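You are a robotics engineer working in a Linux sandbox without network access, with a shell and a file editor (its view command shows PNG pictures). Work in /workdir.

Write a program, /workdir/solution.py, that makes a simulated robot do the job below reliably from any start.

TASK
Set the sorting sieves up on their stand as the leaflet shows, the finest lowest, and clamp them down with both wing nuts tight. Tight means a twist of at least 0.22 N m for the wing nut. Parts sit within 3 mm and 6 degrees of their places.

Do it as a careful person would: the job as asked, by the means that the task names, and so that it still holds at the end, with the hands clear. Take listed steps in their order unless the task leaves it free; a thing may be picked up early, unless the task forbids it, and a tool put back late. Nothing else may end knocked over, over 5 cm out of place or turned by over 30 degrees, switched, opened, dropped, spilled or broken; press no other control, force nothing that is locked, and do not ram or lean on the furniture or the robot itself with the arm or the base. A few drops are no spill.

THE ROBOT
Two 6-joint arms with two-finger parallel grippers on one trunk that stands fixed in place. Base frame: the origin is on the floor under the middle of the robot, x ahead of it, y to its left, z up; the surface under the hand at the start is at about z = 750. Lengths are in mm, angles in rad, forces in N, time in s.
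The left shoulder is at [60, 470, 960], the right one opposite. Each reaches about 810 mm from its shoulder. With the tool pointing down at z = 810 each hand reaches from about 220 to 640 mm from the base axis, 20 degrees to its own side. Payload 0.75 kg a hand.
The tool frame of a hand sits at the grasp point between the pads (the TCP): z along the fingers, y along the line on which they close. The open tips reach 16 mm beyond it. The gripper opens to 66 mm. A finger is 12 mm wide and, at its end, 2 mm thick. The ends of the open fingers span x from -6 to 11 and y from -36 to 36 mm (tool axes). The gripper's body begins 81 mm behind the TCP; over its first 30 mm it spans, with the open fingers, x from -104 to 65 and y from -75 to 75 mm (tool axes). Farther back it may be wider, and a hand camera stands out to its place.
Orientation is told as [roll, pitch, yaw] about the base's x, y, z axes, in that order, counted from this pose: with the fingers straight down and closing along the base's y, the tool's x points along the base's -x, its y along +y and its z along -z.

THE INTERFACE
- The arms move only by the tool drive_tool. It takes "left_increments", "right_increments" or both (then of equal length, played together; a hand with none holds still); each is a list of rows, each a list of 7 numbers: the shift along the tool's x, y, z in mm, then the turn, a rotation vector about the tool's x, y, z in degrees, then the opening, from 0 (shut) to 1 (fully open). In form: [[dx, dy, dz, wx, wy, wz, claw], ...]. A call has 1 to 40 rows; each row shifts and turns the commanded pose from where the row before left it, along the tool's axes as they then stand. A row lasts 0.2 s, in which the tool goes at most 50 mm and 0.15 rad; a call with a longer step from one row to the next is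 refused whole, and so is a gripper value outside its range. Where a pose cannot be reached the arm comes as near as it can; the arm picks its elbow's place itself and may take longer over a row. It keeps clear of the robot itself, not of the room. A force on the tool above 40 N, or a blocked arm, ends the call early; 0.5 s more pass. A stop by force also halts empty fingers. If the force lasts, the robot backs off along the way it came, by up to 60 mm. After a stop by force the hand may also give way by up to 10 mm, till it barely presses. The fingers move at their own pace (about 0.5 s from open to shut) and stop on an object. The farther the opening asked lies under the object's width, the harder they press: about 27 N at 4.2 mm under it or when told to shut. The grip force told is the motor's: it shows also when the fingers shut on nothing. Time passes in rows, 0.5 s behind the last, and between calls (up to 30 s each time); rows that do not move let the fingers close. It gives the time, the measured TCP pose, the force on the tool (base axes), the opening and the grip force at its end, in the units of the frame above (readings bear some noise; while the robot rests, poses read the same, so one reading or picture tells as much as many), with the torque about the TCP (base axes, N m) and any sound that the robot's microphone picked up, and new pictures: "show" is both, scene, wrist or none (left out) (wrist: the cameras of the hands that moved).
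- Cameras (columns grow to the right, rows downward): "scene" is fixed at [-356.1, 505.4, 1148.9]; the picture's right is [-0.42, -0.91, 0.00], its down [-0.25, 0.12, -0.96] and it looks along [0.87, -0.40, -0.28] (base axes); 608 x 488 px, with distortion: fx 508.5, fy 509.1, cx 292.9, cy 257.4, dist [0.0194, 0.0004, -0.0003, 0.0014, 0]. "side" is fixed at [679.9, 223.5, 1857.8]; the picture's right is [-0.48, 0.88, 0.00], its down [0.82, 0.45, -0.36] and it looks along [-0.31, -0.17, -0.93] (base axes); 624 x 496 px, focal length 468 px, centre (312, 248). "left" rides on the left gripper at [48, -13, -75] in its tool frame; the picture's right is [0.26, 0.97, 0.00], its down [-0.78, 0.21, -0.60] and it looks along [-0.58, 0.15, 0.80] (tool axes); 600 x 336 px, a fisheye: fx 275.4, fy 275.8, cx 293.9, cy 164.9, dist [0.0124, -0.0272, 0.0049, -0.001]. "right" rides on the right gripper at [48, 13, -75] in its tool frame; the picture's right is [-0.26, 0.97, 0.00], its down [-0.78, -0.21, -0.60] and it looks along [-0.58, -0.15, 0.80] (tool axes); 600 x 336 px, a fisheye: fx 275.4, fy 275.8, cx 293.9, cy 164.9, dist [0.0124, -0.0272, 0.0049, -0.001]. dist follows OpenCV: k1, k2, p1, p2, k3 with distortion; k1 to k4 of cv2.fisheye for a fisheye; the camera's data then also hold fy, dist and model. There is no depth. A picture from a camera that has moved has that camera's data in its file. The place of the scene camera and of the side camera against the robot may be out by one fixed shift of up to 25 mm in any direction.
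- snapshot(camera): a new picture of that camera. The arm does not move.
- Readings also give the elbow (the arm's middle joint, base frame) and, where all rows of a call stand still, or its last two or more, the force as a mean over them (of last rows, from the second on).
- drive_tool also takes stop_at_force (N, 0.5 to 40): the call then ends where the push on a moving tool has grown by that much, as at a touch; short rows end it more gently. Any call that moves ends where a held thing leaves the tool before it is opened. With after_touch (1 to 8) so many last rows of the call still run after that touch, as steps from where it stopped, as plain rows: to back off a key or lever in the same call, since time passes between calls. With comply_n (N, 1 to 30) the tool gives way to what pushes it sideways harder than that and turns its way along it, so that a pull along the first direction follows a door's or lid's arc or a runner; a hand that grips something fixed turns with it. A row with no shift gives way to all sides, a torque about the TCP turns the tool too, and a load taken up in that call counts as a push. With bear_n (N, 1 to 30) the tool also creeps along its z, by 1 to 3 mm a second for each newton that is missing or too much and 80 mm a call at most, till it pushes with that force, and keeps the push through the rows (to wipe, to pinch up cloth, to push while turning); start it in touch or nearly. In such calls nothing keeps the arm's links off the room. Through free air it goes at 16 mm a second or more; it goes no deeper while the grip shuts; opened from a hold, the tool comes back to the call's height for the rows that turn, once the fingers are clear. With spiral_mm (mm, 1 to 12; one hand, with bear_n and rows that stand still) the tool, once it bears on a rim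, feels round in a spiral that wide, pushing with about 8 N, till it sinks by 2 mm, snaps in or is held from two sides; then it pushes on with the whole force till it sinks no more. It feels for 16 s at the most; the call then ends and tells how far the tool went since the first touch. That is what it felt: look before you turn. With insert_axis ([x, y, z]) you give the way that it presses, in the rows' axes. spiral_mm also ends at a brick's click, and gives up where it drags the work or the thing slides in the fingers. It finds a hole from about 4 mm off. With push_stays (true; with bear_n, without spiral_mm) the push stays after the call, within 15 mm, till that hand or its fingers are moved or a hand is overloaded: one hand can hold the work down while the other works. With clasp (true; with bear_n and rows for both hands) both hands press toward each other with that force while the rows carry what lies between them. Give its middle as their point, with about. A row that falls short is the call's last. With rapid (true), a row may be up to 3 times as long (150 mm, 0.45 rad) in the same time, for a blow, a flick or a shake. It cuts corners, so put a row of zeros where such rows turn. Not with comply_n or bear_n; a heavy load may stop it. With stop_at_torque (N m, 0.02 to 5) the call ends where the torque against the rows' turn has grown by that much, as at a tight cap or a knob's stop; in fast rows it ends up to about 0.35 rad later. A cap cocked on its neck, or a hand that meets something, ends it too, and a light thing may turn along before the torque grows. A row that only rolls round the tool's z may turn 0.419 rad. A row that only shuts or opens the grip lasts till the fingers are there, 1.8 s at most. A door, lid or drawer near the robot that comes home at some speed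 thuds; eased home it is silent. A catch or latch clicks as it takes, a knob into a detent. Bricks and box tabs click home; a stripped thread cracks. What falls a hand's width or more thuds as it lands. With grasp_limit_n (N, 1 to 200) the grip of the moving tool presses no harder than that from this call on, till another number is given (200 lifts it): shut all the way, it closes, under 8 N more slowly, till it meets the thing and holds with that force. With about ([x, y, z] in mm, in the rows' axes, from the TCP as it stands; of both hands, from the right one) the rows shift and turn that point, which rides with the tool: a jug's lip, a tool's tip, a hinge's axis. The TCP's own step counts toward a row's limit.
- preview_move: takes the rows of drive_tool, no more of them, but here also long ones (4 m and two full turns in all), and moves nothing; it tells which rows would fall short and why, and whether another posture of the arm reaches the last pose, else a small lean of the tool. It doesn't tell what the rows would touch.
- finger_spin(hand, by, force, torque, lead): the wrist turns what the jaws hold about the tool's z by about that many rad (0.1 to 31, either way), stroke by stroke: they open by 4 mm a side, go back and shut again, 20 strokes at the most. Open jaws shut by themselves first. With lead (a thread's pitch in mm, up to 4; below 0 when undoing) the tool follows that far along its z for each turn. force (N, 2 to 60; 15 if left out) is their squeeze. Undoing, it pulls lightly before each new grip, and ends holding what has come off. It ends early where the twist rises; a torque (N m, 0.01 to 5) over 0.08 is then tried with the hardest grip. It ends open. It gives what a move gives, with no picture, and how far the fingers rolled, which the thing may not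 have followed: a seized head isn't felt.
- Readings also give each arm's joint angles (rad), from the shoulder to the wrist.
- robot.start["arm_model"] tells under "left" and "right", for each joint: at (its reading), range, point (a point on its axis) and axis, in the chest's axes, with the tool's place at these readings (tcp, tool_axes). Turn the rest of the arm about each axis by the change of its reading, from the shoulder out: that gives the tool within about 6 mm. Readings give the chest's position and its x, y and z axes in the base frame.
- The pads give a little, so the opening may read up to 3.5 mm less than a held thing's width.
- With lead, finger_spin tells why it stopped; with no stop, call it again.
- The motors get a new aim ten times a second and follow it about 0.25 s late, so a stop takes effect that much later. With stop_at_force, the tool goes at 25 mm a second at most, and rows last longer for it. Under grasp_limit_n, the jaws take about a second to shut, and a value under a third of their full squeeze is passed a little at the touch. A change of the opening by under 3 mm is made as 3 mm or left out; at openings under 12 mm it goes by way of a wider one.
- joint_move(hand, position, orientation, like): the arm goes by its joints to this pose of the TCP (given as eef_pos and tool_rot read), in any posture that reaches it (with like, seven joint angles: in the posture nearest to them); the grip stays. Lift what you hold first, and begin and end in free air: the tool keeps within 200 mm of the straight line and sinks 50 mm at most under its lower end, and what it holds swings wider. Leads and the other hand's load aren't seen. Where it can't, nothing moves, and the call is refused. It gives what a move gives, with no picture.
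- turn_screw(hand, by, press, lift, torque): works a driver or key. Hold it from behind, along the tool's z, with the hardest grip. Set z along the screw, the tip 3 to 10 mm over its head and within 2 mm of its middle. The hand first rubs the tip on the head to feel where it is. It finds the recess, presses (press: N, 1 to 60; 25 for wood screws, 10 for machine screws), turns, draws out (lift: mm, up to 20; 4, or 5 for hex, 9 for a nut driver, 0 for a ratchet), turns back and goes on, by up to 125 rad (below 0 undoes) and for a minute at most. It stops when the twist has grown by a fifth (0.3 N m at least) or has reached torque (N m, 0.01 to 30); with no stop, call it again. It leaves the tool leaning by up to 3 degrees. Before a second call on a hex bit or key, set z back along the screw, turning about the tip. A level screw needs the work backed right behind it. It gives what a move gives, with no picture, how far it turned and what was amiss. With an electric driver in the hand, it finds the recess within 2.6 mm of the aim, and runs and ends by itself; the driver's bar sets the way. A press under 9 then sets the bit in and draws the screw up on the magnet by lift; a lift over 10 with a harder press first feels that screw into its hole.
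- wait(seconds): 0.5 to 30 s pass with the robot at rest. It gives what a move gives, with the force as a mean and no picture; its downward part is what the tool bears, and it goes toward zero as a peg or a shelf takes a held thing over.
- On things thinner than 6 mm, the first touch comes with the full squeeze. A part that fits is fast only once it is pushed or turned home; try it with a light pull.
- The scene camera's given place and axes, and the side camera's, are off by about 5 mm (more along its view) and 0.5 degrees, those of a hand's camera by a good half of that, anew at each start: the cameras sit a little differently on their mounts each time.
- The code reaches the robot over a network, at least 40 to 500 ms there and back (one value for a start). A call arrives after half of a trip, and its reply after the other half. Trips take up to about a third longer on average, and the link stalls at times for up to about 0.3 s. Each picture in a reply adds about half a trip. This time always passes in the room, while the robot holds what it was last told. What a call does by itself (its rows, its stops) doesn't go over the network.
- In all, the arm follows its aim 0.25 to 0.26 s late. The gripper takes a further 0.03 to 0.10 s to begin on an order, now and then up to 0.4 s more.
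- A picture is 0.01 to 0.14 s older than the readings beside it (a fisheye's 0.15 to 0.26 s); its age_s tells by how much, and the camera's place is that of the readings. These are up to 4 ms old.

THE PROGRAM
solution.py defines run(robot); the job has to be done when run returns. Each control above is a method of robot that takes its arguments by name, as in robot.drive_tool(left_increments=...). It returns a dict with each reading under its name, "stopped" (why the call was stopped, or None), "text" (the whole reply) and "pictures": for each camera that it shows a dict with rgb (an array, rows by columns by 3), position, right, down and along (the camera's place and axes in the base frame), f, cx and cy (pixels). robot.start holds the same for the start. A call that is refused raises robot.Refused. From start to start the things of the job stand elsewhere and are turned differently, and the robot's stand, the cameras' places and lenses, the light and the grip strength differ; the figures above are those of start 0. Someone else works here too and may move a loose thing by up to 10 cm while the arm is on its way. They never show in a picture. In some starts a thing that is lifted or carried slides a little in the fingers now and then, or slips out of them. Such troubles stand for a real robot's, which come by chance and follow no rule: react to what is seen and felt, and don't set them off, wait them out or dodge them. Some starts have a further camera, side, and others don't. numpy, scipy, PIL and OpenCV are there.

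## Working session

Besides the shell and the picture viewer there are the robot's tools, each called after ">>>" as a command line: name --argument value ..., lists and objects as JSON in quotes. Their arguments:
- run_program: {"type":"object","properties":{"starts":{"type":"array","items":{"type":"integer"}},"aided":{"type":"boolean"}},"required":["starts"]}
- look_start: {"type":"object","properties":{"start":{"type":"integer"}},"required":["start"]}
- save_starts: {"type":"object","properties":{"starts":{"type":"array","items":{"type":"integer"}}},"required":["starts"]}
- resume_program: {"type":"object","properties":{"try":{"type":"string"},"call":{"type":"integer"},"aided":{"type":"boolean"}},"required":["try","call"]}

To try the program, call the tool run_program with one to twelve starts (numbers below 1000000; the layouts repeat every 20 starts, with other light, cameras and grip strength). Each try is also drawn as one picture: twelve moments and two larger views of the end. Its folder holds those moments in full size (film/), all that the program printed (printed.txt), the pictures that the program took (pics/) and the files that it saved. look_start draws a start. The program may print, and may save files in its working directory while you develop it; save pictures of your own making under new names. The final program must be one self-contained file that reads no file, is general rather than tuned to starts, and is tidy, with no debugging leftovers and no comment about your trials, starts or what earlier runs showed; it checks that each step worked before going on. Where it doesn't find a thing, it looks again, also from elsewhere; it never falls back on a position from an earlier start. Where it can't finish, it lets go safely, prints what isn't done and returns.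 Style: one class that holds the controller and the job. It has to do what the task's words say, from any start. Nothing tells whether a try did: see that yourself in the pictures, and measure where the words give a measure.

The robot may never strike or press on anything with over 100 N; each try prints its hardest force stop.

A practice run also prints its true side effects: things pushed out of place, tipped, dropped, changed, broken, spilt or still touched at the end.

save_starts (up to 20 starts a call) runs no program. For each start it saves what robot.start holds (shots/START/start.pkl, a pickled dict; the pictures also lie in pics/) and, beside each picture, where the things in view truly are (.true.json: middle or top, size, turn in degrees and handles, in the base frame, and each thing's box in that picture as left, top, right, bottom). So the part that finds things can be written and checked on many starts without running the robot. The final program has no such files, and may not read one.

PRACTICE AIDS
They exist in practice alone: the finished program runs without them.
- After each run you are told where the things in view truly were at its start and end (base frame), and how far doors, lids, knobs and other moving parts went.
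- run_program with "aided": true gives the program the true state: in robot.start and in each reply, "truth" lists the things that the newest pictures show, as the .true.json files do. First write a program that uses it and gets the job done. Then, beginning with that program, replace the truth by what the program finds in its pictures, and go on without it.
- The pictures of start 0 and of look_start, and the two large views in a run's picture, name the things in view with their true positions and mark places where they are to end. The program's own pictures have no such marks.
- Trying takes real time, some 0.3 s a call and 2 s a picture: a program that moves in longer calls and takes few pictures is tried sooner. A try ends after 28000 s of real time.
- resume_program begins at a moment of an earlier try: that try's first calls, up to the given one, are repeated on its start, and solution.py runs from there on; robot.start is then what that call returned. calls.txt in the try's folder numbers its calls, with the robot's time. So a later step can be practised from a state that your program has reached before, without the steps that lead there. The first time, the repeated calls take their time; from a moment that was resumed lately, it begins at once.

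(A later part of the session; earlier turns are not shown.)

```bash
cd /workdir && ls runs | tail -3 && cut -c1-330 runs/040_start219/printed.txt | grep -vE "^   look|^    |pins|fingers" | head -190
```

```text
038_start228
039_start219
040_start219
  STACK [('catch ', [475.0, -20.0, 789.0], 0, -47, [771.0, 806.0]), ('fine s', [475.0, -21.0, 817.0], 0, 56, [799.0, 834.0]), ('medium', [474.0, -21.0, 845.0], 0, -80, [827.0, 862.0]), ('coarse', [474.0, -20.0, 873.0], 0, 59, [855.0, 890.0]), ('sieve ', [473.0, -20.0, 898.0], 1, -154, [883.0, 914.0]), ('clamp ', [474.0, -18.0, 8
CHECKPOINT 2 2
STEP first_survey [] t1578
STOCK #1-10 c28 t1628 0.83/220 0.77/340 0.70/842 0.73/866 0.75/715 0.77/724 0.95/159 0.99/186 0.73/967 0.73/950 board [422.8 -18.9] [([424, -20, 754], -90, 0, [750, 759])]
  STACK [('catch ', [475.0, -20.0, 789.0], 0, -47, [771.0, 806.0]), ('fine s', [475.0, -21.0, 817.0], 0, 56, [799.0, 834.0]), ('medium', [474.0, -21.0, 845.0], 0, -80, [827.0, 862.0]), ('coarse', [474.0, -20.0, 873.0], 0, 59, [855.0, 890.0]), ('sieve ', [473.0, -20.0, 898.0], 1, -154, [883.0, 914.0]), ('clamp ', [474.0, -18.0, 8
NUT -1 ([474, -77, 914], -171, 0, [904, 923]) 5.470000000000005
NUT 1 ([475, 39, 912], -19, 0, [903, 922]) 6.850000000000006
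CHECKPOINT 28 28
STEP draw_stand_near [] t1628
CHECKPOINT 28 28
STEP screw ['wing nut', True] t1628
TURN -1 right lean 12.0 q2 0.99
  press t1662 tip [436.67  22.34 774.1 ] F [ 2.9 -4.  17.1] M [-0.25 -0.07  0.  ] w 0.0 25.3 e [ -2. -30. -23.  27. -21. -11.] 
  WINGS pushed 0 went -1 total 5.47 0.79/116 yaw 10 [([474, -77, 914], -171, 0, [904, 923])] off [-0.6  0.7] dq [-0.   -0.04]
  STACK [('catch ', [475.0, -20.0, 789.0], 0, -47, [771.0, 806.0]), ('fine s', [474.0, -21.0, 817.0], 0, 56, [799.0, 834.0]), ('medium', [474.0, -21.0, 845.0], 0, -80, [827.0, 862.0]), ('coarse', [474.0, -20.0, 873.0], 0, 59, [855.0, 890.0]), ('sieve ', [473.0, -20.0, 898.0], 1, -154, [883.0, 914.0]), ('clamp ', [474.0, -18.0, 8
  stopped: stopped in row 9 (right hand): the torque grew by the amount asked; the commanded pose is now the measured one
  press t1675 tip [437.25  23.34 773.98] F [ 3.9 -5.7 16.5] M [-0.04 -0.12  0.13] w 0.0 25.4 e [ -2. -30. -23.  26. -17.  -8.] 
  roll 0.12 -1.65 M 0.05 w 21.3 g 4.5 [-3.2  0.3 12. ] STOP [-173]
  WINGS pushed 0 went 3 total 5.48 0.77/116 yaw 7 [([474, -77, 914], -173, 0, [904, 923])] off [-0.9  1. ] dq [ 0.01 -0.03]
  STACK [('catch ', [475.0, -20.0, 789.0], 0, -47, [771.0, 806.0]), ('fine s', [474.0, -20.0, 817.0], 0, 55, [799.0, 834.0]), ('medium', [474.0, -21.0, 845.0], 0, -80, [827.0, 862.0]), ('coarse', [474.0, -20.0, 873.0], 0, 59, [855.0, 890.0]), ('sieve ', [473.0, -20.0, 898.0], 1, -154, [883.0, 914.0]), ('clamp ', [474.0, -18.0, 8
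  roll -1.88 -1.88 M 0.08 w 17.7 g 0.1 [-1.1 -0.3  9.8]  [-173]
  roll -1.78 -1.79 M 0.52 w 16.1 g 33.1 [-1.4  0.1  9.7]  [-174]
  roll -1.75 -1.77 M 0.74 w 15.3 g 32.3 [-1.   0.5  9.7]  [-176]
  roll -2.15 -2.15 M -0.09 w 27.3 g 0.1 [-1.9  0.1  9.8]  [-176]
  WINGS pushed 0 went 2 total 5.48 0.82/108 yaw 5 [([474, -77, 914], -176, 0, [904, 923])] off [0.1 1. ] dq [ 0.01 -0.02]
  STACK [('catch ', [475.0, -20.0, 789.0], 0, -47, [771.0, 806.0]), ('fine s', [474.0, -20.0, 817.0], 0, 55, [799.0, 834.0]), ('medium', [474.0, -21.0, 845.0], 0, -80, [827.0, 862.0]), ('coarse', [474.0, -20.0, 873.0], 0, 59, [855.0, 890.0]), ('sieve ', [473.0, -20.0, 898.0], 1, -154, [883.0, 914.0]), ('clamp ', [474.0, -18.0, 8
TWIST -1 0.4208578536792703 [0.1]
CHECKPOINT 61 61
STEP screw ['wing nut', True] t1693
TURN 1 left lean 16.0 q2 0.88
  press t1725 tip [437.22 -61.05 774.07] F [ 3.5  6.6 16.7] M [-0.07 -0.05 -0.1 ] w 0.0 23.9 e [  2. -28. -24. -20.  -6.  -2.] 
  WINGS pushed 0 went -1 total 6.85 0.86/102 yaw 162 [([474, 39, 912], -19, 0, [903, 922])] off [ 0.1 -0.5] dq [ 0.   -0.03]
  STACK [('catch ', [475.0, -20.0, 789.0], 0, -47, [771.0, 806.0]), ('fine s', [474.0, -20.0, 817.0], 0, 55, [799.0, 834.0]), ('medium', [474.0, -21.0, 845.0], 0, -80, [827.0, 862.0]), ('coarse', [473.0, -20.0, 873.0], 0, 59, [855.0, 890.0]), ('sieve ', [473.0, -20.0, 898.0], 1, -154, [883.0, 914.0]), ('clamp ', [474.0, -18.0, 8
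  roll 0.19 0.19 M 0.11 w 17.2 g 0.8 [-1.3  0.4 12.5]  [-19]
  roll 0.29 0.28 M 0.24 w 17.8 g 2.6 [-1.1 -0.2 13.2]  [-19]
  roll 0.39 0.38 M 0.82 w 19.8 g 16.7 [-1.7  0.  13.2]  [-19]
  roll 0.42 0.39 M 1.23 w 20.1 g 16.9 [-1.9  0.2 13.1]  [-19]
  roll 0.02 0.03 M -0.06 w 27.1 g 0.1 [-1.8  1.1 11.8]  [-19]
  WINGS pushed 0 went 1 total 6.85 0.83/101 yaw 161 [([474, 39, 912], -19, 0, [903, 922])] off [-0.1 -0.2] dq [ 0.   -0.02]
  STACK [('catch ', [475.0, -20.0, 789.0], 0, -47, [771.0, 806.0]), ('fine s', [474.0, -20.0, 817.0], 0, 55, [799.0, 834.0]), ('medium', [474.0, -21.0, 845.0], 0, -80, [827.0, 862.0]), ('coarse', [473.0, -20.0, 873.0], 0, 59, [855.0, 890.0]), ('sieve ', [473.0, -20.0, 898.0], 1, -154, [883.0, 914.0]), ('clamp ', [474.0, -18.0, 8
TWIST 1 0.7217398040092771 [0.1]
CHECKPOINT 89 89
STEP screw ['wing nut', True] t1741
TURN -1 right lean 12.0 q2 0.99
  press t1772 tip [438.59  23.51 774.05] F [ 4.4 -5.4 18.2] M [-0.22 -0.19 -0.05] w 0.0 24.2 e [ -1. -31. -25.  25. -19.  -4.] 
  WINGS pushed 0 went 0 total 5.48 0.80/116 yaw 4 [([474, -77, 914], -176, 0, [904, 923])] off [-0.4  0.7] dq [-0.   -0.03]
  STACK [('catch ', [475.0, -20.0, 789.0], 0, -47, [771.0, 806.0]), ('fine s', [474.0, -20.0, 817.0], 0, 55, [799.0, 834.0]), ('medium', [474.0, -21.0, 845.0], 0, -80, [827.0, 862.0]), ('coarse', [473.0, -20.0, 873.0], 0, 59, [855.0, 890.0]), ('sieve ', [473.0, -20.0, 898.0], 1, -154, [883.0, 914.0]), ('clamp ', [474.0, -18.0, 8
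  stopped: stopped in row 9 (right hand): the torque grew by the amount asked; the commanded pose is now the measured one
  press t1784 tip [438.66  23.93 774.03] F [ 3.4 -5.1 19.1] M [-0.14 -0.07 -0.09] w 0.0 23.7 e [ -2. -30. -25.  30. -15. -10.] 
  roll 0.09 -1.54 M 0.01 w 22.9 g 0.7 [-2.2  0.7 13.2] STOP [-178]
  WINGS pushed 3 went 2 total 5.49 0.80/114 yaw 2 [([473, -77, 914], -178, 0, [904, 923])] off [-0.8  0.9] dq [ 0.   -0.03]
  STACK [('catch ', [474.0, -20.0, 789.0], 0, -47, [771.0, 806.0]), ('fine s', [474.0, -20.0, 817.0], 0, 55, [799.0, 834.0]), ('medium', [474.0, -21.0, 845.0], 0, -80, [827.0, 862.0]), ('coarse', [473.0, -20.0, 873.0], 0, 59, [855.0, 890.0]), ('sieve ', [473.0, -19.0, 898.0], 1, -154, [883.0, 914.0]), ('clamp ', [474.0, -18.0, 8
  roll -1.73 -1.74 M 0.16 w 18.0 g 0.9 [ 0.3  0.9 11.2]  [-178]
  roll -1.68 -1.71 M 0.81 w 14.8 g 29.7 [-0.4  0.5 11.1]  [180]
  roll -1.65 -1.65 M 0.12 w 17.2 g 1.0 [-0.1  1.4 11.4]  [174]
  roll -1.60 -1.61 M 0.17 w 17.4 g 0.9 [-0.2  1.  11.4]  [174]
  roll -1.50 -1.51 M 0.18 w 17.8 g 2.4 [-0.3  1.1 11.6]  [169]
  roll -1.40 -1.40 M 0.16 w 17.8 g 2.1 [-0.2  1.3 11.6]  [163]
  roll -1.30 -1.30 M 0.13 w 17.8 g 2.0 [-0.3  1.3 11.7]  [158]
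  roll -1.20 -1.21 M 0.18 w 17.8 g 2.6 [-0.2  1.4 11.7]  [153]
  roll -1.10 -1.11 M 0.14 w 18.0 g 3.0 [-0.2  1.5 11.8]  [147]
  roll -1.00 -1.00 M 0.18 w 18.0 g 3.0 [ 0.1  1.7 11.7]  [141]
  roll -0.90 -0.90 M 0.17 w 17.8 g 2.2 [ 0.2  1.7 11.9]  [135]
  roll -0.80 -0.80 M 0.21 w 17.8 g 3.0 [ 0.3  1.7 11.9]  [130]
  roll -0.70 -0.71 M 0.16 w 17.8 g 2.3 [ 0.5  1.8 11.8]  [124]
  roll -0.60 -0.60 M 0.14 w 18.0 g 2.7 [ 0.4  2.2 11.8]  [118]
  roll -0.50 -0.51 M 0.23 w 18.0 g 2.6 [ 0.7  2.3 11.9]  [113]
  roll -0.45 -0.46 M 0.19 w 17.8 g 2.2 [ 0.9  2.1 11.7]  [111]
  roll -0.40 -0.40 M 0.20 w 17.8 g 2.7 [ 0.9  2.  11.6]  [107]
  roll -0.30 -0.31 M 0.23 w 18.0 g 2.3 [ 1.1  2.1 11.6]  [102]
  roll -0.25 -0.26 M 0.21 w 18.0 g 2.6 [ 1.   2.1 11.6]  [99]
  roll -0.20 -0.21 M 0.19 w 17.8 g 2.4 [ 1.2  2.1 11.7]  [97]
  roll -0.10 -0.11 M 0.24 w 18.0 g 2.8 [ 1.2  2.  11.7]  [91]
  roll -0.05 -0.06 M 0.24 w 17.8 g 2.8 [ 1.5  2.  11.4]  [89]
  roll -0.00 -0.01 M 0.22 w 17.8 g 2.5 [ 1.6  2.  11.4]  [86]
  roll 0.05 0.05 M 0.19 w 17.8 g 2.1 [ 1.5  1.8 11.4]  [83]
  roll 0.15 0.15 M 0.18 w 17.8 g 3.1 [ 1.4  1.4 11.4]  [77]
  roll 0.25 0.25 M 0.17 w 17.8 g 2.3 [ 1.5  1.1 11.5]  [72]
  roll 0.35 0.35 M 0.14 w 17.8 g 2.3 [ 1.8  0.8 11.7]  [67]
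  roll 0.45 0.45 M 0.16 w 18.0 g 2.5 [ 1.4  0.3 12. ]  [61]
  roll 0.55 0.55 M 0.15 w 17.8 g 2.0 [ 0.8 -0.9 12.6]  [56]
  roll 0.65 0.64 M 0.22 w 18.0 g 2.5 [ 0.7 -1.  12.6]  [51]
  roll 0.70 0.69 M 0.20 w 18.0 g 2.5 [ 0.5 -1.  12.6]  [48]
  roll 0.75 0.75 M 0.19 w 17.8 g 2.9 [ 0.4 -0.9 12.7]  [45]
  roll 0.85 0.85 M 0.21 w 17.8 g 2.3 [ 0.3 -0.9 12.6]  [39]
  roll 0.45 0.46 M -0.11 w 27.9 g 0.0 [-1.  -1.9  9.5]  [39]
  WINGS pushed 136 went 143 total 5.89 0.71/113 yaw 39 [([473, -77, 913], 39, 0, [904, 923])] off [0.1 0.6] dq [0.01 0.01]
  STACK [('catch ', [474.0, -20.0, 789.0], 0, -47, [771.0, 806.0]), ('fine s', [474.0, -20.0, 817.0], 0, 55, [799.0, 834.0]), ('medium', [473.0, -21.0, 844.0], 0, -80, [827.0, 862.0]), ('coarse', [473.0, -20.0, 872.0], 0, 58, [855.0, 890.0]), ('sieve ', [473.0, -19.0, 898.0], 0, -155, [883.0, 914.0]), ('clamp ', [473.0, -18.0, 8
  roll 0.65 0.65 M 0.05 w 17.8 g 0.0 [-1.2 -0.3 12.5]  [39]
  roll 0.70 0.70 M 0.12 w 17.8 g 0.1 [-2.3 -1.5 12.2]  [39]
  roll 0.75 0.75 M 0.08 w 18.1 g 0.7 [-3.  -2.2 12.2]  [39]
  roll 0.80 0.80 M 0.17 w 18.1 g 3.7 [-2.9 -2.4 12.3]  [38]
  stopped: stopped in row 2 (right hand): the held thing left the tool; the commanded pose is now the measured one
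  press t1845 tip [438.52  24.39 774.03] F [ 5.4 -9.8 17.5] M [ 0.04 -0.06  0.12] w 0.0 23.8 e [ -1. -32. -23.  26. -17.  -9.] 
  roll 0.90 0.89 M -0.03 w 17.8 g 0.0 [-3.  -2.9 14.6] STOP [23]
  roll 0.49 0.50 M -0.08 w 27.8 g 0.0 [-3.9 -3.2 14.8]  [23]
  WINGS pushed 3 went 14 total 5.93 0.81/99 yaw 25 [([473, -77, 913], 23, 0, [904, 923])] off [1.6 1.4] dq [0.01 0.01]
  STACK [('catch ', [474.0, -20.0, 789.0], 0, -47, [771.0, 806.0]), ('fine s', [474.0, -20.0, 817.0], 0, 55, [799.0, 834.0]), ('medium', [473.0, -21.0, 844.0], 0, -80, [827.0, 862.0]), ('coarse', [473.0, -20.0, 872.0], 0, 58, [855.0, 890.0]), ('sieve ', [473.0, -19.0, 898.0], 0, -155, [883.0, 914.0]), ('clamp ', [473.0, -18.0, 8
  roll 0.79 0.79 M 0.14 w 17.8 g 0.1 [-1.  -0.1 12.2]  [23]
  roll 0.84 0.84 M 0.09 w 17.8 g 0.1 [-2.2 -1.2 12.3]  [23]
  roll 0.89 0.89 M 0.13 w 17.8 g 0.2 [-2.4 -1.1 10.8]  [23]
  roll 0.94 0.94 M 0.09 w 17.8 g 0.2 [-2.8 -1.4  9.4]  [23]
  roll 1.04 1.04 M 0.12 w 17.8 g 0.0 [-3.7 -1.3  9.4]  [23]
  roll 1.14 1.13 M 0.20 w 18.4 g 2.3 [-4.3 -1.8  9.4]  [21]
  roll 1.24 1.23 M 0.25 w 18.4 g 2.4 [-4.4 -1.6  9.4]  [16]
  roll 1.29 1.29 M 0.08 w 17.6 g 0.0 [-3.8 -1.6  9.8]  [3]
  roll 1.34 1.34 M 0.12 w 17.6 g 0.0 [-3.8 -1.  10.1]  [3]
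  roll 1.44 1.44 M 0.14 w 17.8 g 1.6 [-4. -1. 10.]  [2]
  roll 1.54 1.53 M 0.32 w 18.8 g 4.0 [-4.2 -1.  10.5]  [1]
  roll 1.59 1.57 M 0.78 w 19.6 g 6.6 [-4.6 -0.9 10.5]  [1]
  roll 1.62 1.60 M 0.61 w 20.6 g 9.9 [-5.  -0.8 10.5]  [1]
  roll 1.23 1.23 M -0.13 w 27.4 g 0.0 [-4.4  0.8  9.6]  [1]
  WINGS pushed 35 went 24 total 5.99 0.77/105 yaw 1 [([473, -77, 913], 1, 0, [904, 923])] off [0.4 0.9] dq [0.01 0.02]
  STACK [('catch ', [474.0, -19.0, 789.0], 0, -47, [771.0, 806.0]), ('fine s', [474.0, -20.0, 817.0], 0, 55, [799.0, 834.0]), ('medium', [473.0, -21.0, 844.0], 0, -80, [827.0, 862.0]), ('coarse', [473.0, -20.0, 872.0], 0, 58, [855.0, 890.0]), ('sieve ', [473.0, -19.0, 898.0], 0, -155, [883.0, 914.0]), ('clamp ', [473.0, -18.0, 8
TWIST -1 0.5053007062859369 [0.1]
RESULT [(-1, np.float64(0.5053007062859369), np.float64(5.991738554131813)), (1, np.float64(0.7217398040092771), 6.850775380870027)]
END 201 1893.0
```

```bash
cd /workdir; cat > tmp/t_jam.py <<'EOF'
import re,glob,sys
for f in sorted(glob.glob('/workdir/runs/03[3-9]*/printed.txt')+glob.glob('/workdir/runs/04*/printed.txt')):
    turn='';tot=''
    for l in open(f):
        if l.startswith('TURN'): turn=l.strip()
        m=re.search(r'total (\S+)',l)
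        if m: tot=m.group(1)
        m=re.match(r'\s+roll (\S+) (\S+) M (\S+) w (\S+) g (\S+) \[(.*?)\] (STOP)? ?\[(.*?)\]',l)
        if m:
            to,at,M,w,g=map(float,m.groups()[:5])
            if (w<16.9 ) or (m.group(7) and float(tot)<5.6) or (20.9<w<21.8 and g>4 and M<0.2): print(f.split('/')[-2],turn[5:],'t',tot,l.strip()[5:])
EOF
python3 tmp/t_jam.py | cut -c1-170 | tail -70; ls runs | cut -c1-3 | uniq -c
```

```text
033_start51 1 left lean 11.0 t 6.08 -0.10 -0.10 M 0.29 w 16.0 g 17.8 [-4.9  2.6  7.5] STOP [168]
034_start52 -1 right lean 13.0 q2 1.00 t 6.23 -1.98 -1.98 M 0.26 w 16.3 g 22.3 [ 1.3 -0.1 12.1]  [-159]
034_start52 -1 right lean 13.0 q2 1.00 t 6.23 -1.88 -1.91 M 1.08 w 16.7 g 23.0 [ 0.8 -0.1 12. ]  [-160]
034_start53 1 right lean 10.0 q2 1.07 t 5.90 1.16 1.16 M 0.13 w 15.1 g 4.3 [-1.6 -0.3 14.1]  [23]
034_start55 1 left lean 18.0 q2 0.89 t 5.69 -1.78 -1.78 M 0.14 w 16.8 g 3.9 [-0.4 -0.2 15.8]  [97]
034_start55 1 left lean 18.0 q2 0.89 t 5.69 -1.18 -1.18 M 0.17 w 16.8 g 3.9 [-0.2  1.1 17.3]  [65]
034_start55 1 left lean 18.0 q2 0.89 t 5.69 -0.78 -0.78 M 0.18 w 16.2 g 1.0 [ 0.8  2.5 17.8]  [46]
034_start55 1 left lean 18.0 q2 0.89 t 5.69 -0.68 -0.69 M 0.12 w 15.8 g 0.5 [ 0.9  4.4 17.7]  [45]
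034_start55 1 left lean 18.0 q2 0.89 t 5.69 -0.48 -0.49 M 0.13 w 16.0 g 1.5 [-0.1  5.7 16.6]  [45]
034_start55 1 left lean 18.0 q2 0.89 t 5.69 -0.28 -0.28 M 0.12 w 16.2 g 1.8 [-0.9  6.9 15.9]  [45]
034_start55 1 left lean 18.0 q2 0.89 t 5.69 -0.08 -0.08 M 0.16 w 15.6 g 0.0 [-2.   8.7 14.4]  [45]
034_start55 -1 right lean 13.0 q2 1.01 t 6.19 0.30 0.29 M 0.56 w 15.6 g 33.1 [ 0.6 -0.6 14. ]  [67]
034_start55 -1 right lean 13.0 q2 1.01 t 6.19 0.33 0.31 M 0.85 w 15.5 g 32.4 [ 0.5 -0.6 14. ]  [65]
034_start56 1 right lean 15.0 q2 0.92 t 5.77 0.79 0.79 M 0.38 w 16.6 g 18.3 [-0.5 -0.3 16. ]  [40]
034_start68 -1 right lean 13.0 q2 1.01 t 5.74 1.43 1.42 M 0.12 w 16.8 g 0.2 [-4.  -1.6 13.8]  [-173]
034_start68 -1 right lean 13.0 q2 1.01 t 5.74 1.63 1.63 M 0.14 w 16.8 g 0.3 [-5.2 -1.2 13.7]  [178]
034_start68 1 left lean 17.0 q2 0.87 t 5.79 -0.21 -0.21 M 0.13 w 14.1 g 22.6 [ 0.7 -0.3 12.5]  [179]
037_start102 -1 right lean 10.0 q2 1.07 t 5.75 0.91 0.91 M 0.05 w 16.4 g 0.3 [-1.9 -0.3 12.9]  [29]
037_start102 -1 right lean 10.0 q2 1.07 t 5.75 1.01 1.01 M 0.11 w 16.4 g 0.4 [-2.1 -0.9 14.1]  [28]
037_start102 -1 right lean 10.0 q2 1.07 t 5.75 1.21 1.20 M 0.15 w 16.7 g 1.7 [-2.6 -0.9 14.1]  [20]
037_start102 -1 right lean 10.0 q2 1.07 t 5.75 1.41 1.41 M 0.14 w 16.6 g 1.3 [-3.6 -0.5 14.2]  [8]
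037_start102 -1 right lean 10.0 q2 1.07 t 5.75 1.61 1.61 M 0.12 w 16.4 g 0.3 [-4.7 -0.3 14.1]  [-1]
037_start102 -1 right lean 10.0 q2 1.07 t 5.75 1.81 1.80 M 0.13 w 16.4 g 0.3 [-5.   0.4 14. ]  [-12]
037_start102 -1 right lean 10.0 q2 1.07 t 5.75 2.01 2.00 M 0.09 w 16.6 g 0.8 [-5.9  0.9 14.1]  [-20]
037_start102 -1 right lean 10.0 q2 1.07 t 5.75 2.21 2.21 M 0.14 w 16.7 g 2.0 [-5.6  2.  14.5]  [-30]
037_start102 1 left lean 15.0 q2 0.95 t 5.93 0.39 0.39 M 0.23 w 16.6 g 8.1 [-1.  -0.2 12.3]  [151]
037_start102 1 left lean 15.0 q2 0.95 t 5.93 0.49 0.49 M 0.21 w 16.4 g 7.5 [-1.   0.2 12.6]  [146]
037_start102 1 left lean 15.0 q2 0.95 t 5.93 0.69 0.68 M 0.29 w 16.4 g 7.2 [-0.9  0.4 12.6]  [135]
037_start102 1 left lean 15.0 q2 0.95 t 5.93 0.79 0.79 M 0.24 w 16.4 g 7.0 [-0.8  0.4 12.5]  [129]
037_start102 1 left lean 15.0 q2 0.95 t 5.93 0.89 0.88 M 0.30 w 16.6 g 7.4 [-0.9  0.7 12.8]  [125]
037_start102 1 left lean 15.0 q2 0.95 t 5.93 0.99 0.98 M 0.30 w 16.6 g 7.5 [-0.7  0.7 12.8]  [119]
037_start102 1 left lean 15.0 q2 0.95 t 5.93 1.09 1.08 M 0.25 w 16.6 g 8.0 [-0.8  0.9 12.9]  [114]
037_start102 1 left lean 15.0 q2 0.95 t 5.93 1.19 1.18 M 0.34 w 16.6 g 7.6 [-0.6  1.  12.9]  [108]
037_start102 1 left lean 15.0 q2 0.95 t 5.93 1.29 1.28 M 0.40 w 16.6 g 7.6 [-0.4  1.2 12.9]  [102]
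037_start102 1 left lean 15.0 q2 0.95 t 5.93 1.39 1.38 M 0.38 w 16.6 g 7.7 [-0.3  1.3 13.1]  [97]
037_start102 1 left lean 15.0 q2 0.95 t 5.93 1.49 1.48 M 0.43 w 16.7 g 8.7 [-0.2  1.5 13.2]  [92]
037_start102 1 left lean 15.0 q2 0.95 t 5.93 1.59 1.58 M 0.47 w 16.7 g 9.4 [ 0.3  1.4 13.3]  [86]
037_start103 1 left lean 9.0 q2 1.11 t 5.76 0.19 0.20 M 0.15 w 15.8 g 4.4 [ 0.2 -0.3 11.8]  [160]
037_start103 1 left lean 9.0 q2 1.11 t 5.76 0.39 0.40 M 0.12 w 16.0 g 4.4 [-0.8 -0.3 12.2]  [152]
037_start103 1 left lean 9.0 q2 1.11 t 5.76 0.49 0.49 M 0.20 w 16.2 g 5.4 [-1.1  0.2 13.1]  [147]
037_start103 1 left lean 9.0 q2 1.11 t 5.76 0.69 0.69 M 0.19 w 16.4 g 6.0 [-1.1  0.4 13.5]  [137]
037_start103 1 left lean 9.0 q2 1.11 t 5.76 0.89 0.89 M 0.24 w 16.1 g 5.0 [-0.8  0.5 13.9]  [126]
037_start103 1 left lean 9.0 q2 1.11 t 5.76 1.09 1.08 M 0.34 w 16.0 g 5.0 [-0.7  0.6 13.9]  [116]
037_start103 1 left lean 9.0 q2 1.11 t 5.76 1.19 1.19 M 0.29 w 16.1 g 5.8 [-0.6  0.7 13.9]  [110]
037_start103 1 left lean 9.0 q2 1.11 t 5.76 1.29 1.29 M 0.26 w 16.6 g 7.1 [-0.7  1.1 14.4]  [106]
037_start103 1 left lean 9.0 q2 1.11 t 5.76 1.39 1.39 M 0.35 w 16.6 g 6.8 [-0.7  1.3 14.3]  [100]
037_start103 1 left lean 9.0 q2 1.11 t 5.76 1.49 1.49 M 0.34 w 16.6 g 7.0 [-0.4  1.4 14.3]  [95]
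037_start103 1 left lean 9.0 q2 1.11 t 5.76 1.59 1.59 M 0.39 w 16.6 g 6.7 [-0.2  1.4 14.3]  [89]
037_start103 1 left lean 9.0 q2 1.11 t 5.76 1.69 1.69 M 0.42 w 16.7 g 7.2 [ 0.2  1.6 14.5]  [84]
037_start106 1 right lean 16.0 q2 0.92 t 5.74 2.57 2.57 M -0.02 w 16.1 g 4.9 [-5.2  2.9 14.8] STOP [-47]
037_start112 -1 right lean 13.0 q2 0.98 t 5.83 -1.94 -1.94 M 0.16 w 16.6 g 3.8 [ 0.5  0.2 11.6]  [15]
037_start113 -1 right lean 4.0 q2 1.41 t 5.76 1.50 1.50 M 0.14 w 16.6 g 3.1 [-7.2  0.1 15.4] STOP [2]
037_start113 -1 right lean 4.0 q2 1.41 t 6.03 -1.71 -1.71 M 0.14 w 16.6 g 0.7 [-1.  -0.1 12.1]  [-1]
037_start117 1 right lean 17.0 q2 0.91 t 5.76 0.95 0.95 M 0.23 w 16.8 g 5.9 [-0.3 -0.2 12.7]  [42]
037_start117 1 right lean 17.0 q2 0.91 t 5.76 1.05 1.05 M 0.24 w 16.8 g 5.3 [-0.4 -0.2 12.8]  [36]
037_start117 1 right lean 17.0 q2 0.91 t 5.76 1.25 1.24 M 0.34 w 16.8 g 5.4 [-0.5 -0.4 12.6]  [25]
037_start118 -1 right lean 13.0 q2 1.01 t 5.90 1.49 1.49 M 0.13 w 16.4 g 4.7 [-1.8  0.3 12.3]  [-6]
040_start219 -1 right lean 12.0 q2 0.99 t 5.47 0.12 -1.65 M 0.05 w 21.3 g 4.5 [-3.2  0.3 12. ] STOP [-173]
040_start219 -1 right lean 12.0 q2 0.99 t 5.48 -1.78 -1.79 M 0.52 w 16.1 g 33.1 [-1.4  0.1  9.7]  [-174]
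040_start219 -1 right lean 12.0 q2 0.99 t 5.48 -1.75 -1.77 M 0.74 w 15.3 g 32.3 [-1.   0.5  9.7]  [-176]
040_start219 -1 right lean 12.0 q2 0.99 t 5.48 0.09 -1.54 M 0.01 w 22.9 g 0.7 [-2.2  0.7 13.2] STOP [-178]
040_start219 -1 right lean 12.0 q2 0.99 t 5.49 -1.68 -1.71 M 0.81 w 14.8 g 29.7 [-0.4  0.5 11.1]  [180]
      1 002
      3 003
      1 004
      1 005
      2 006
      1 007
      1 008
      1 009
      1 010
      1 011
      1 012
      2 013
      2 014
      2 015
      1 016
      1 017
      1 018
      1 019
      1 020
      1 021
      1 022
      1 023
      1 024
      1 025
      1 026
      1 027
      1 028
      1 029
      1 030
      1 031
     10 032
     12 033
     12 034
     12 035
     12 036
     12 037
     12 038
      1 039
      1 040
```

View /workdir/runs/040_start219/film.png

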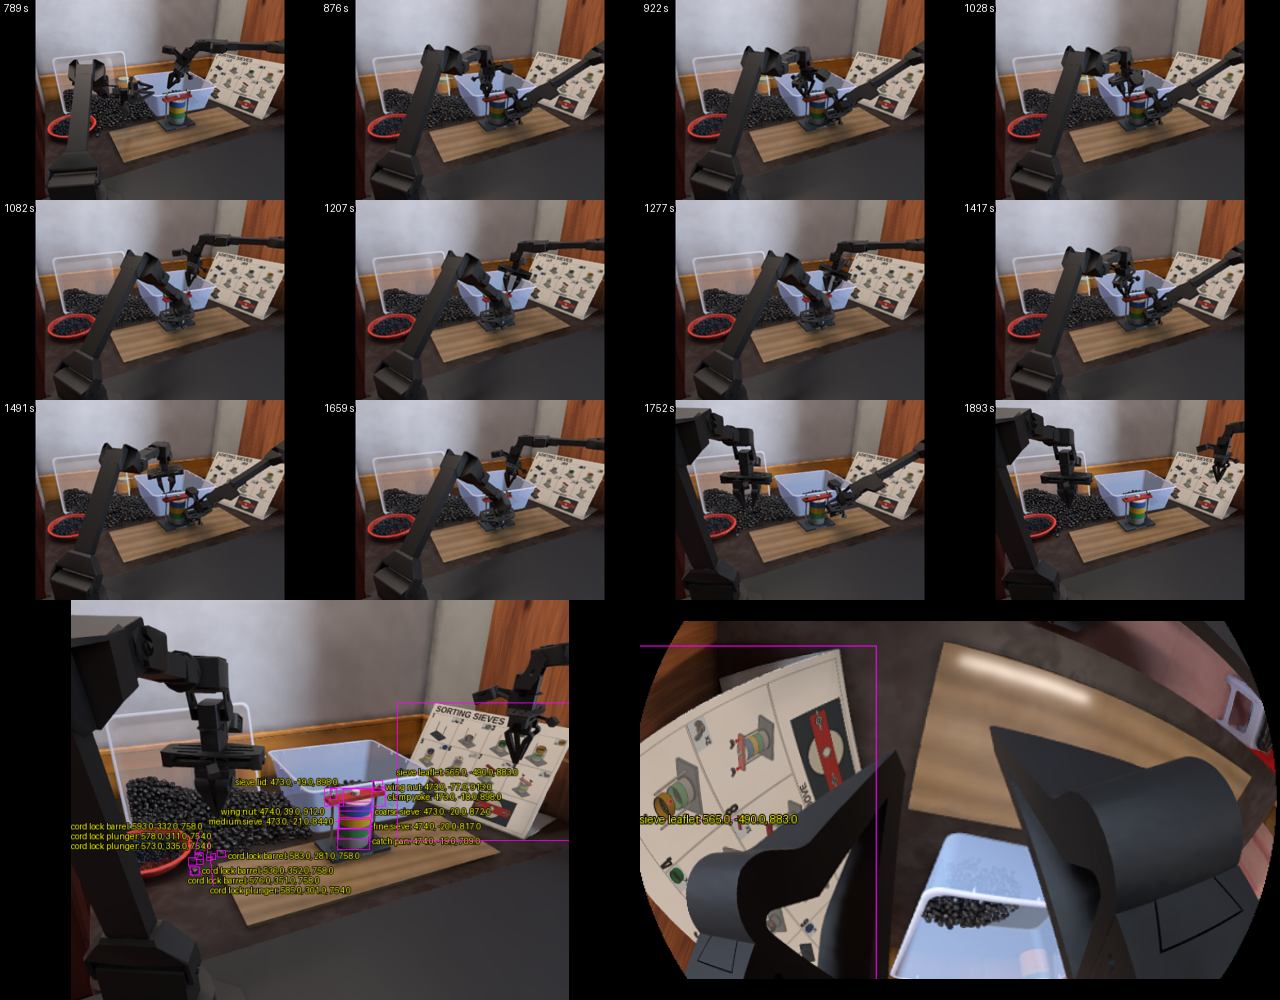

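```bash
cd /workdir && grep -E "pins|roll|fingers|WINGS|STEP" runs/040_start219/printed.txt | cut -c1-100 | sed -n '3,62p'; grep -n "YOKE\|^NUT\|HUB\|WING" src/c_models.py | cut -c1-220
```

```text
STEP screw ['wing nut', True] t1628
  fingers (22.5,) 22.6 0.1
  fingers (0,) 0.0 24.8
  pins 31 [-0.4 -0.8 31.1] [-8. -8. -1.]
  WINGS pushed 0 went -1 total 5.47 0.79/116 yaw 10 [([474, -77, 914], -171, 0, [904, 923])] off [-0
  pins 31 [ 1.1 -0.2 30.4] [-2. -3.  0.]
  pins 14 [-0.   0.5 12.8] [-11. -11.  -2.]
  roll 0.12 -1.65 M 0.05 w 21.3 g 4.5 [-3.2  0.3 12. ] STOP [-173]
  pins 34 [-2.4 -0.1 29.3] [ 4.  4. -2.]
  pins 31 [ 1.   1.3 32. ] [-0. -0.  3.]
  pins 31 [ 0.8  0.5 31.1] [2. 1. 2.]
  WINGS pushed 0 went 3 total 5.48 0.77/116 yaw 7 [([474, -77, 914], -173, 0, [904, 923])] off [-0.9
  pins 14 [ 0.3 -0.7 10.9] [ -9. -10.  -1.]
  fingers (17.5,) 17.6 0.0
  roll -1.88 -1.88 M 0.08 w 17.7 g 0.1 [-1.1 -0.3  9.8]  [-173]
  roll -1.78 -1.79 M 0.52 w 16.1 g 33.1 [-1.4  0.1  9.7]  [-174]
  roll -1.75 -1.77 M 0.74 w 15.3 g 32.3 [-1.   0.5  9.7]  [-176]
  fingers (27.5,) 27.3 0.1
  roll -2.15 -2.15 M -0.09 w 27.3 g 0.1 [-1.9  0.1  9.8]  [-176]
  pins 34 [-0.6 -1.1 30.7] [ 4.  6. -2.]
  WINGS pushed 0 went 2 total 5.48 0.82/108 yaw 5 [([474, -77, 914], -176, 0, [904, 923])] off [0.1 
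STEP screw ['wing nut', True] t1693
  fingers (0,) 0.0 24.7
  fingers (22.5,) 22.1 0.0
  fingers (0,) 0.0 24.2
  pins 31 [ 0.1  0.3 34.6] [ 0. -2.  3.]
  WINGS pushed 0 went -1 total 6.85 0.86/102 yaw 162 [([474, 39, 912], -19, 0, [903, 922])] off [ 0.
  pins 14 [ 0.1 -0.8 13.7] [-3.  2.  1.]
  fingers (17.5,) 17.1 0.0
  roll 0.19 0.19 M 0.11 w 17.2 g 0.8 [-1.3  0.4 12.5]  [-19]
  roll 0.29 0.28 M 0.24 w 17.8 g 2.6 [-1.1 -0.2 13.2]  [-19]
  roll 0.39 0.38 M 0.82 w 19.8 g 16.7 [-1.7  0.  13.2]  [-19]
  roll 0.42 0.39 M 1.23 w 20.1 g 16.9 [-1.9  0.2 13.1]  [-19]
  fingers (27.5,) 27.1 0.0
  roll 0.02 0.03 M -0.06 w 27.1 g 0.1 [-1.8  1.1 11.8]  [-19]
  pins 34 [-1.6  0.  28. ] [ 4. -3. -2.]
  pins 31 [-0.7  0.4 30.5] [-6.  6.  0.]
  WINGS pushed 0 went 1 total 6.85 0.83/101 yaw 161 [([474, 39, 912], -19, 0, [903, 922])] off [-0.1
STEP screw ['wing nut', True] t1741
  fingers (0,) 0.0 23.6
  fingers (22.5,) 22.8 0.0
  fingers (0,) 0.0 24.3
  pins 31 [ 0.2 -0.9 32.3] [-3. -4.  0.]
  WINGS pushed 0 went 0 total 5.48 0.80/116 yaw 4 [([474, -77, 914], -176, 0, [904, 923])] off [-0.4
  pins 31 [ 1.   0.  31.8] [-1. -2.  2.]
  pins 14 [-0.2 -0.3 12.3] [-8. -8. -1.]
  roll 0.09 -1.54 M 0.01 w 22.9 g 0.7 [-2.2  0.7 13.2] STOP [-178]
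  pins 34 [-1.9 -0.7 31.3] [ 7.  6. -2.]
  pins 31 [ 0.2 -0.5 31.1] [ 0. -1.  2.]
  WINGS pushed 3 went 2 total 5.49 0.80/114 yaw 2 [([473, -77, 914], -178, 0, [904, 923])] off [-0.8
  pins 14 [ 0.9  0.8 14.5] [-5. -5. -0.]
  fingers (17.5,) 17.8 0.1
  roll -1.73 -1.74 M 0.16 w 18.0 g 0.9 [ 0.3  0.9 11.2]  [-178]
  roll -1.68 -1.71 M 0.81 w 14.8 g 29.7 [-0.4  0.5 11.1]  [180]
  roll -1.65 -1.65 M 0.12 w 17.2 g 1.0 [-0.1  1.4 11.4]  [174]
  roll -1.60 -1.61 M 0.17 w 17.4 g 0.9 [-0.2  1.  11.4]  [174]
  roll -1.50 -1.51 M 0.18 w 17.8 g 2.4 [-0.3  1.1 11.6]  [169]
  roll -1.40 -1.40 M 0.16 w 17.8 g 2.1 [-0.2  1.3 11.6]  [163]
  roll -1.30 -1.30 M 0.13 w 17.8 g 2.0 [-0.3  1.3 11.7]  [158]
  roll -1.20 -1.21 M 0.18 w 17.8 g 2.6 [-0.2  1.4 11.7]  [153]
9:YOKE_HALF, YOKE_HEIGHT = np.array([15.9, 71.9]), 10.0
10:HUB_RADIUS, HUB_HEIGHT, WING_HALF = 7.2, 10.0, 1.5
11:NUT_MIDDLE, WING_TIP = np.array([0.0, 0.0, 9.25]), np.array([17.4, 0.0, 13.75])
12:NUT_ROCKS, NUT_TIPS = 19 * DEG, 34 * DEG  # a lying nut rests on its hub and one wing, or both
13:WING = [(6.5, 2.5), (11.5, 3.2), (17.3, 11.5), (17.4, 16.0), (15.0, 18.5), (11.5, 18.5), (6.5, 9.5)]
21:YOKE = [box((-YOKE_HALF[0], YOKE_HALF[0]), (-YOKE_HALF[1], YOKE_HALF[1]), (0, YOKE_HEIGHT), 'red', 3),
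22:        drum(10.1, 0, YOKE_HEIGHT, 'steel', 0, 24, True),
23:        *(drum(3.7, 0, YOKE_HEIGHT, 'steel', side * ROD_OFFSET, 12, True) for side in (-1, 1))]
24:NUT = [drum(HUB_RADIUS, 0, HUB_HEIGHT, 'steel', count=32),
25:       *(hull([(side * r, y, z) for r, z in WING for y in (-WING_HALF, WING_HALF)], 'steel', 1.3)
52:            ('sieve lid', 'lid', LID, 124.4, 6.3, 3.0), ('clamp yoke', 'yoke', YOKE, 134.5, 23.5, 8.0)]
```

```bash
cd /workdir && sed -n '258,386p' runs/039_start219/printed.txt | grep -E "roll|WINGS|STEP" | cut -c1-80 | sed 's/  */ /g' | head -75
```

```text
 WINGS pushed 105 went 112 total 5.77 0.82/112 yaw 84 [([474, -77, 913], 84, 0,
 roll -0.20 -0.20 M 0.14 w 17.4 g 0.1 [-0.9 1.2 14. ] [84]
 roll -0.10 -0.10 M 0.09 w 17.4 g 0.1 [-0. 1.2 14.2] [83]
 roll -0.00 -0.00 M 0.10 w 17.6 g 0.0 [ 0.1 0. 14.2] [81]
 roll 0.10 0.10 M 0.11 w 17.6 g 1.1 [ 0.4 -0.8 14.4] [77]
 roll 0.30 0.31 M 0.12 w 17.6 g 0.9 [-0.7 -1.8 14.3] [68]
 roll 0.50 0.51 M 0.12 w 17.6 g 0.4 [-1.8 -3.3 13.8] [58]
 roll 0.70 0.70 M 0.08 w 17.6 g 0.3 [-2.6 -4.9 13.8] [52]
 roll 0.90 0.90 M 0.11 w 17.8 g 1.3 [-2.7 -4.7 13.9] [45]
 roll 1.10 1.10 M 0.13 w 18.1 g 3.0 [-3.3 -4.6 14.5] [36]
 roll 1.30 1.30 M 0.08 w 17.7 g 0.6 [-2.7 -5.6 16.2] [31]
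 roll 1.50 1.50 M 0.09 w 17.4 g 0.2 [-1.7 -7.8 17. ] [31]
 roll 1.70 1.70 M 0.08 w 17.4 g 0.0 [-1.3 -9.3 18.4] [31]
 roll 1.30 1.32 M -0.10 w 27.3 g 0.1 [-2. -6.9 19.3] [31]
 WINGS pushed 98 went 55 total 5.92 0.83/82 yaw 29 [([474, -77, 913], 30, 0, [9
 roll 0.90 0.90 M 0.09 w 17.2 g 0.0 [-1. 0.1 15.3] [30]
 roll 1.00 1.00 M 0.16 w 17.6 g 1.7 [-1.6 -1.3 15.4] [29]
 roll 1.10 1.10 M 0.15 w 17.7 g 1.7 [-1.7 -1.2 15.8] [25]
 roll 1.20 1.20 M 0.19 w 17.7 g 1.0 [-1.8 -1.2 15.8] [19]
 roll 1.40 1.40 M 0.16 w 17.8 g 2.1 [-2.3 -1.1 16.2] [8]
 roll 1.60 1.60 M 0.22 w 17.8 g 2.1 [-2.7 -0.8 16.1] [-3]
 roll 1.80 1.80 M 0.22 w 17.6 g 0.3 [-3.7 -0.4 16.2] [-12]
 roll 2.00 2.00 M 0.18 w 17.2 g 0.2 [-5.3 -1.1 16.1] [-18]
 roll 2.20 2.20 M 0.21 w 17.6 g 1.0 [-5.8 -3.1 14.7] [-18]
 roll 2.40 2.40 M 0.21 w 17.8 g 1.5 [-6.8 -4.6 14.3] [-18]
 roll 2.00 2.01 M -0.09 w 27.8 g 0.0 [-10.6 0.6 14.7] [-18]
 WINGS pushed 74 went 48 total 6.05 0.72/91 yaw 161 [([474, -77, 913], -18, 0, 
 roll -1.35 -1.35 M 0.14 w 17.8 g 0.4 [-1.2 1.3 13. ] [-18]
 roll -1.25 -1.26 M 0.23 w 18.4 g 2.2 [-1.4 1.6 13.2] [-21]
 roll -1.15 -1.16 M 0.27 w 18.9 g 4.8 [-1.5 1.8 13.5] [-26]
 roll -1.05 -1.06 M 0.31 w 19.2 g 4.8 [-1.5 2.1 13.6] [-31]
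 roll -0.95 -0.95 M 0.36 w 19.3 g 6.0 [-1.8 2.2 13.6] [-36]
 roll -0.85 -0.85 M 0.36 w 19.8 g 7.3 [-2. 2.7 14. ] [-40]
 roll -0.75 -0.76 M 0.43 w 19.9 g 7.7 [-1.7 2.9 14.2] [-45]
 roll -0.65 -0.66 M 0.49 w 20.1 g 7.5 [-1.7 3. 14.4] [-50]
 roll -0.62 -0.63 M 0.50 w 20.1 g 8.3 [-1.5 3.2 14.3] [-52]
 roll -1.02 -1.01 M -0.10 w 27.1 g 0.0 [-3.4 2.6 13.8] [-52]
 WINGS pushed 30 went 33 total 6.15 0.73/111 yaw 128 [([474, -77, 913], -52, 0,
STEP screw ['wing nut', True] t1427
 WINGS pushed 0 went -0 total 5.74 0.82/116 yaw 49 [([474, 39, 913], 48, 0, [90
 roll -0.95 -0.96 M 0.19 w 18.1 g 2.8 [ 0.5 -0.3 11. ] [47]
 roll -0.85 -0.86 M 0.22 w 18.1 g 3.2 [ 0.9 -0.5 11.2] [43]
 roll -0.75 -0.76 M 0.21 w 18.1 g 3.1 [ 0.9 -0.5 11.1] [37]
 roll -0.65 -0.66 M 0.24 w 18.1 g 3.5 [ 0.9 -0.6 11.2] [31]
 roll -0.45 -0.47 M 0.25 w 18.1 g 4.0 [ 1. -0.8 11.2] [21]
 roll -0.25 -0.27 M 0.27 w 18.3 g 3.2 [ 1. -1. 11.3] [10]
 roll -0.15 -0.16 M 0.20 w 18.4 g 3.9 [ 1. -1.1 11.5] [4]
 roll -0.05 -0.06 M 0.23 w 18.4 g 4.0 [ 1. -1.1 11.7] [-1]
 roll 0.15 0.13 M 0.26 w 18.3 g 3.8 [ 0.8 -0.9 12. ] [-11]
 roll 0.35 0.34 M 0.29 w 18.4 g 4.2 [ 0.9 -1.2 12.2] [-21]
 roll 0.45 0.44 M 0.26 w 18.4 g 4.5 [ 1. -1.2 12.4] [-27]
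 roll 0.55 0.53 M 0.34 w 18.4 g 4.9 [ 1. -1.2 12.4] [-32]
 roll 0.65 0.64 M 0.35 w 18.6 g 4.7 [ 0.7 -0.8 12.4] [-38]
 roll 0.75 0.73 M 0.43 w 18.6 g 5.2 [ 0.6 -0.8 12.4] [-43]
 roll 0.85 0.84 M 0.42 w 18.8 g 5.5 [ 0.7 -0.9 12.4] [-48]
 roll 0.95 0.93 M 0.48 w 18.8 g 5.0 [ 0.8 -1.1 12.5] [-54]
 roll 1.05 1.03 M 0.50 w 18.8 g 5.9 [ 0.6 -1. 12.4] [-59]
 roll 1.08 1.06 M 0.39 w 19.1 g 10.1 [ 0.6 -0.9 12.4] [-60]
 roll 1.18 1.16 M 0.60 w 19.1 g 9.9 [ 0.6 -0.7 12.7] [-66]
 roll 1.21 1.19 M 0.64 w 19.2 g 10.4 [ 0.6 -0.7 12.7] [-67]
 roll 0.81 0.82 M -0.13 w 27.1 g 0.0 [ 1.3 0.9 11.5] [-67]
 WINGS pushed 111 went 105 total 6.04 0.55/112 yaw 123 [([474, 39, 913], -67, 0
STEP screw ['wing nut', True] t1493
 WINGS pushed 0 went 0 total 6.15 0.72/107 yaw 128 [([474, -77, 913], -52, 0, [
 roll -0.83 -0.84 M 0.17 w 18.3 g 1.1 [ 0.5 -0.2 9.3] [-52]
 roll -0.78 -0.79 M 0.28 w 18.1 g 5.9 [1. 0.2 8.8] [-52]
 roll -0.73 -0.75 M 0.52 w 18.8 g 7.6 [1.1 0.2 8.7] [-52]
 roll -0.70 -0.71 M 0.58 w 19.3 g 13.1 [1.3 0. 8.8] [-53]
 roll -1.10 -1.09 M -0.07 w 27.4 g 0.3 [1.7 0.7 8.4] [-53]
 WINGS pushed 0 went 0 total 6.15 0.69/108 yaw 128 [([474, -77, 913], -53, 0, [
```

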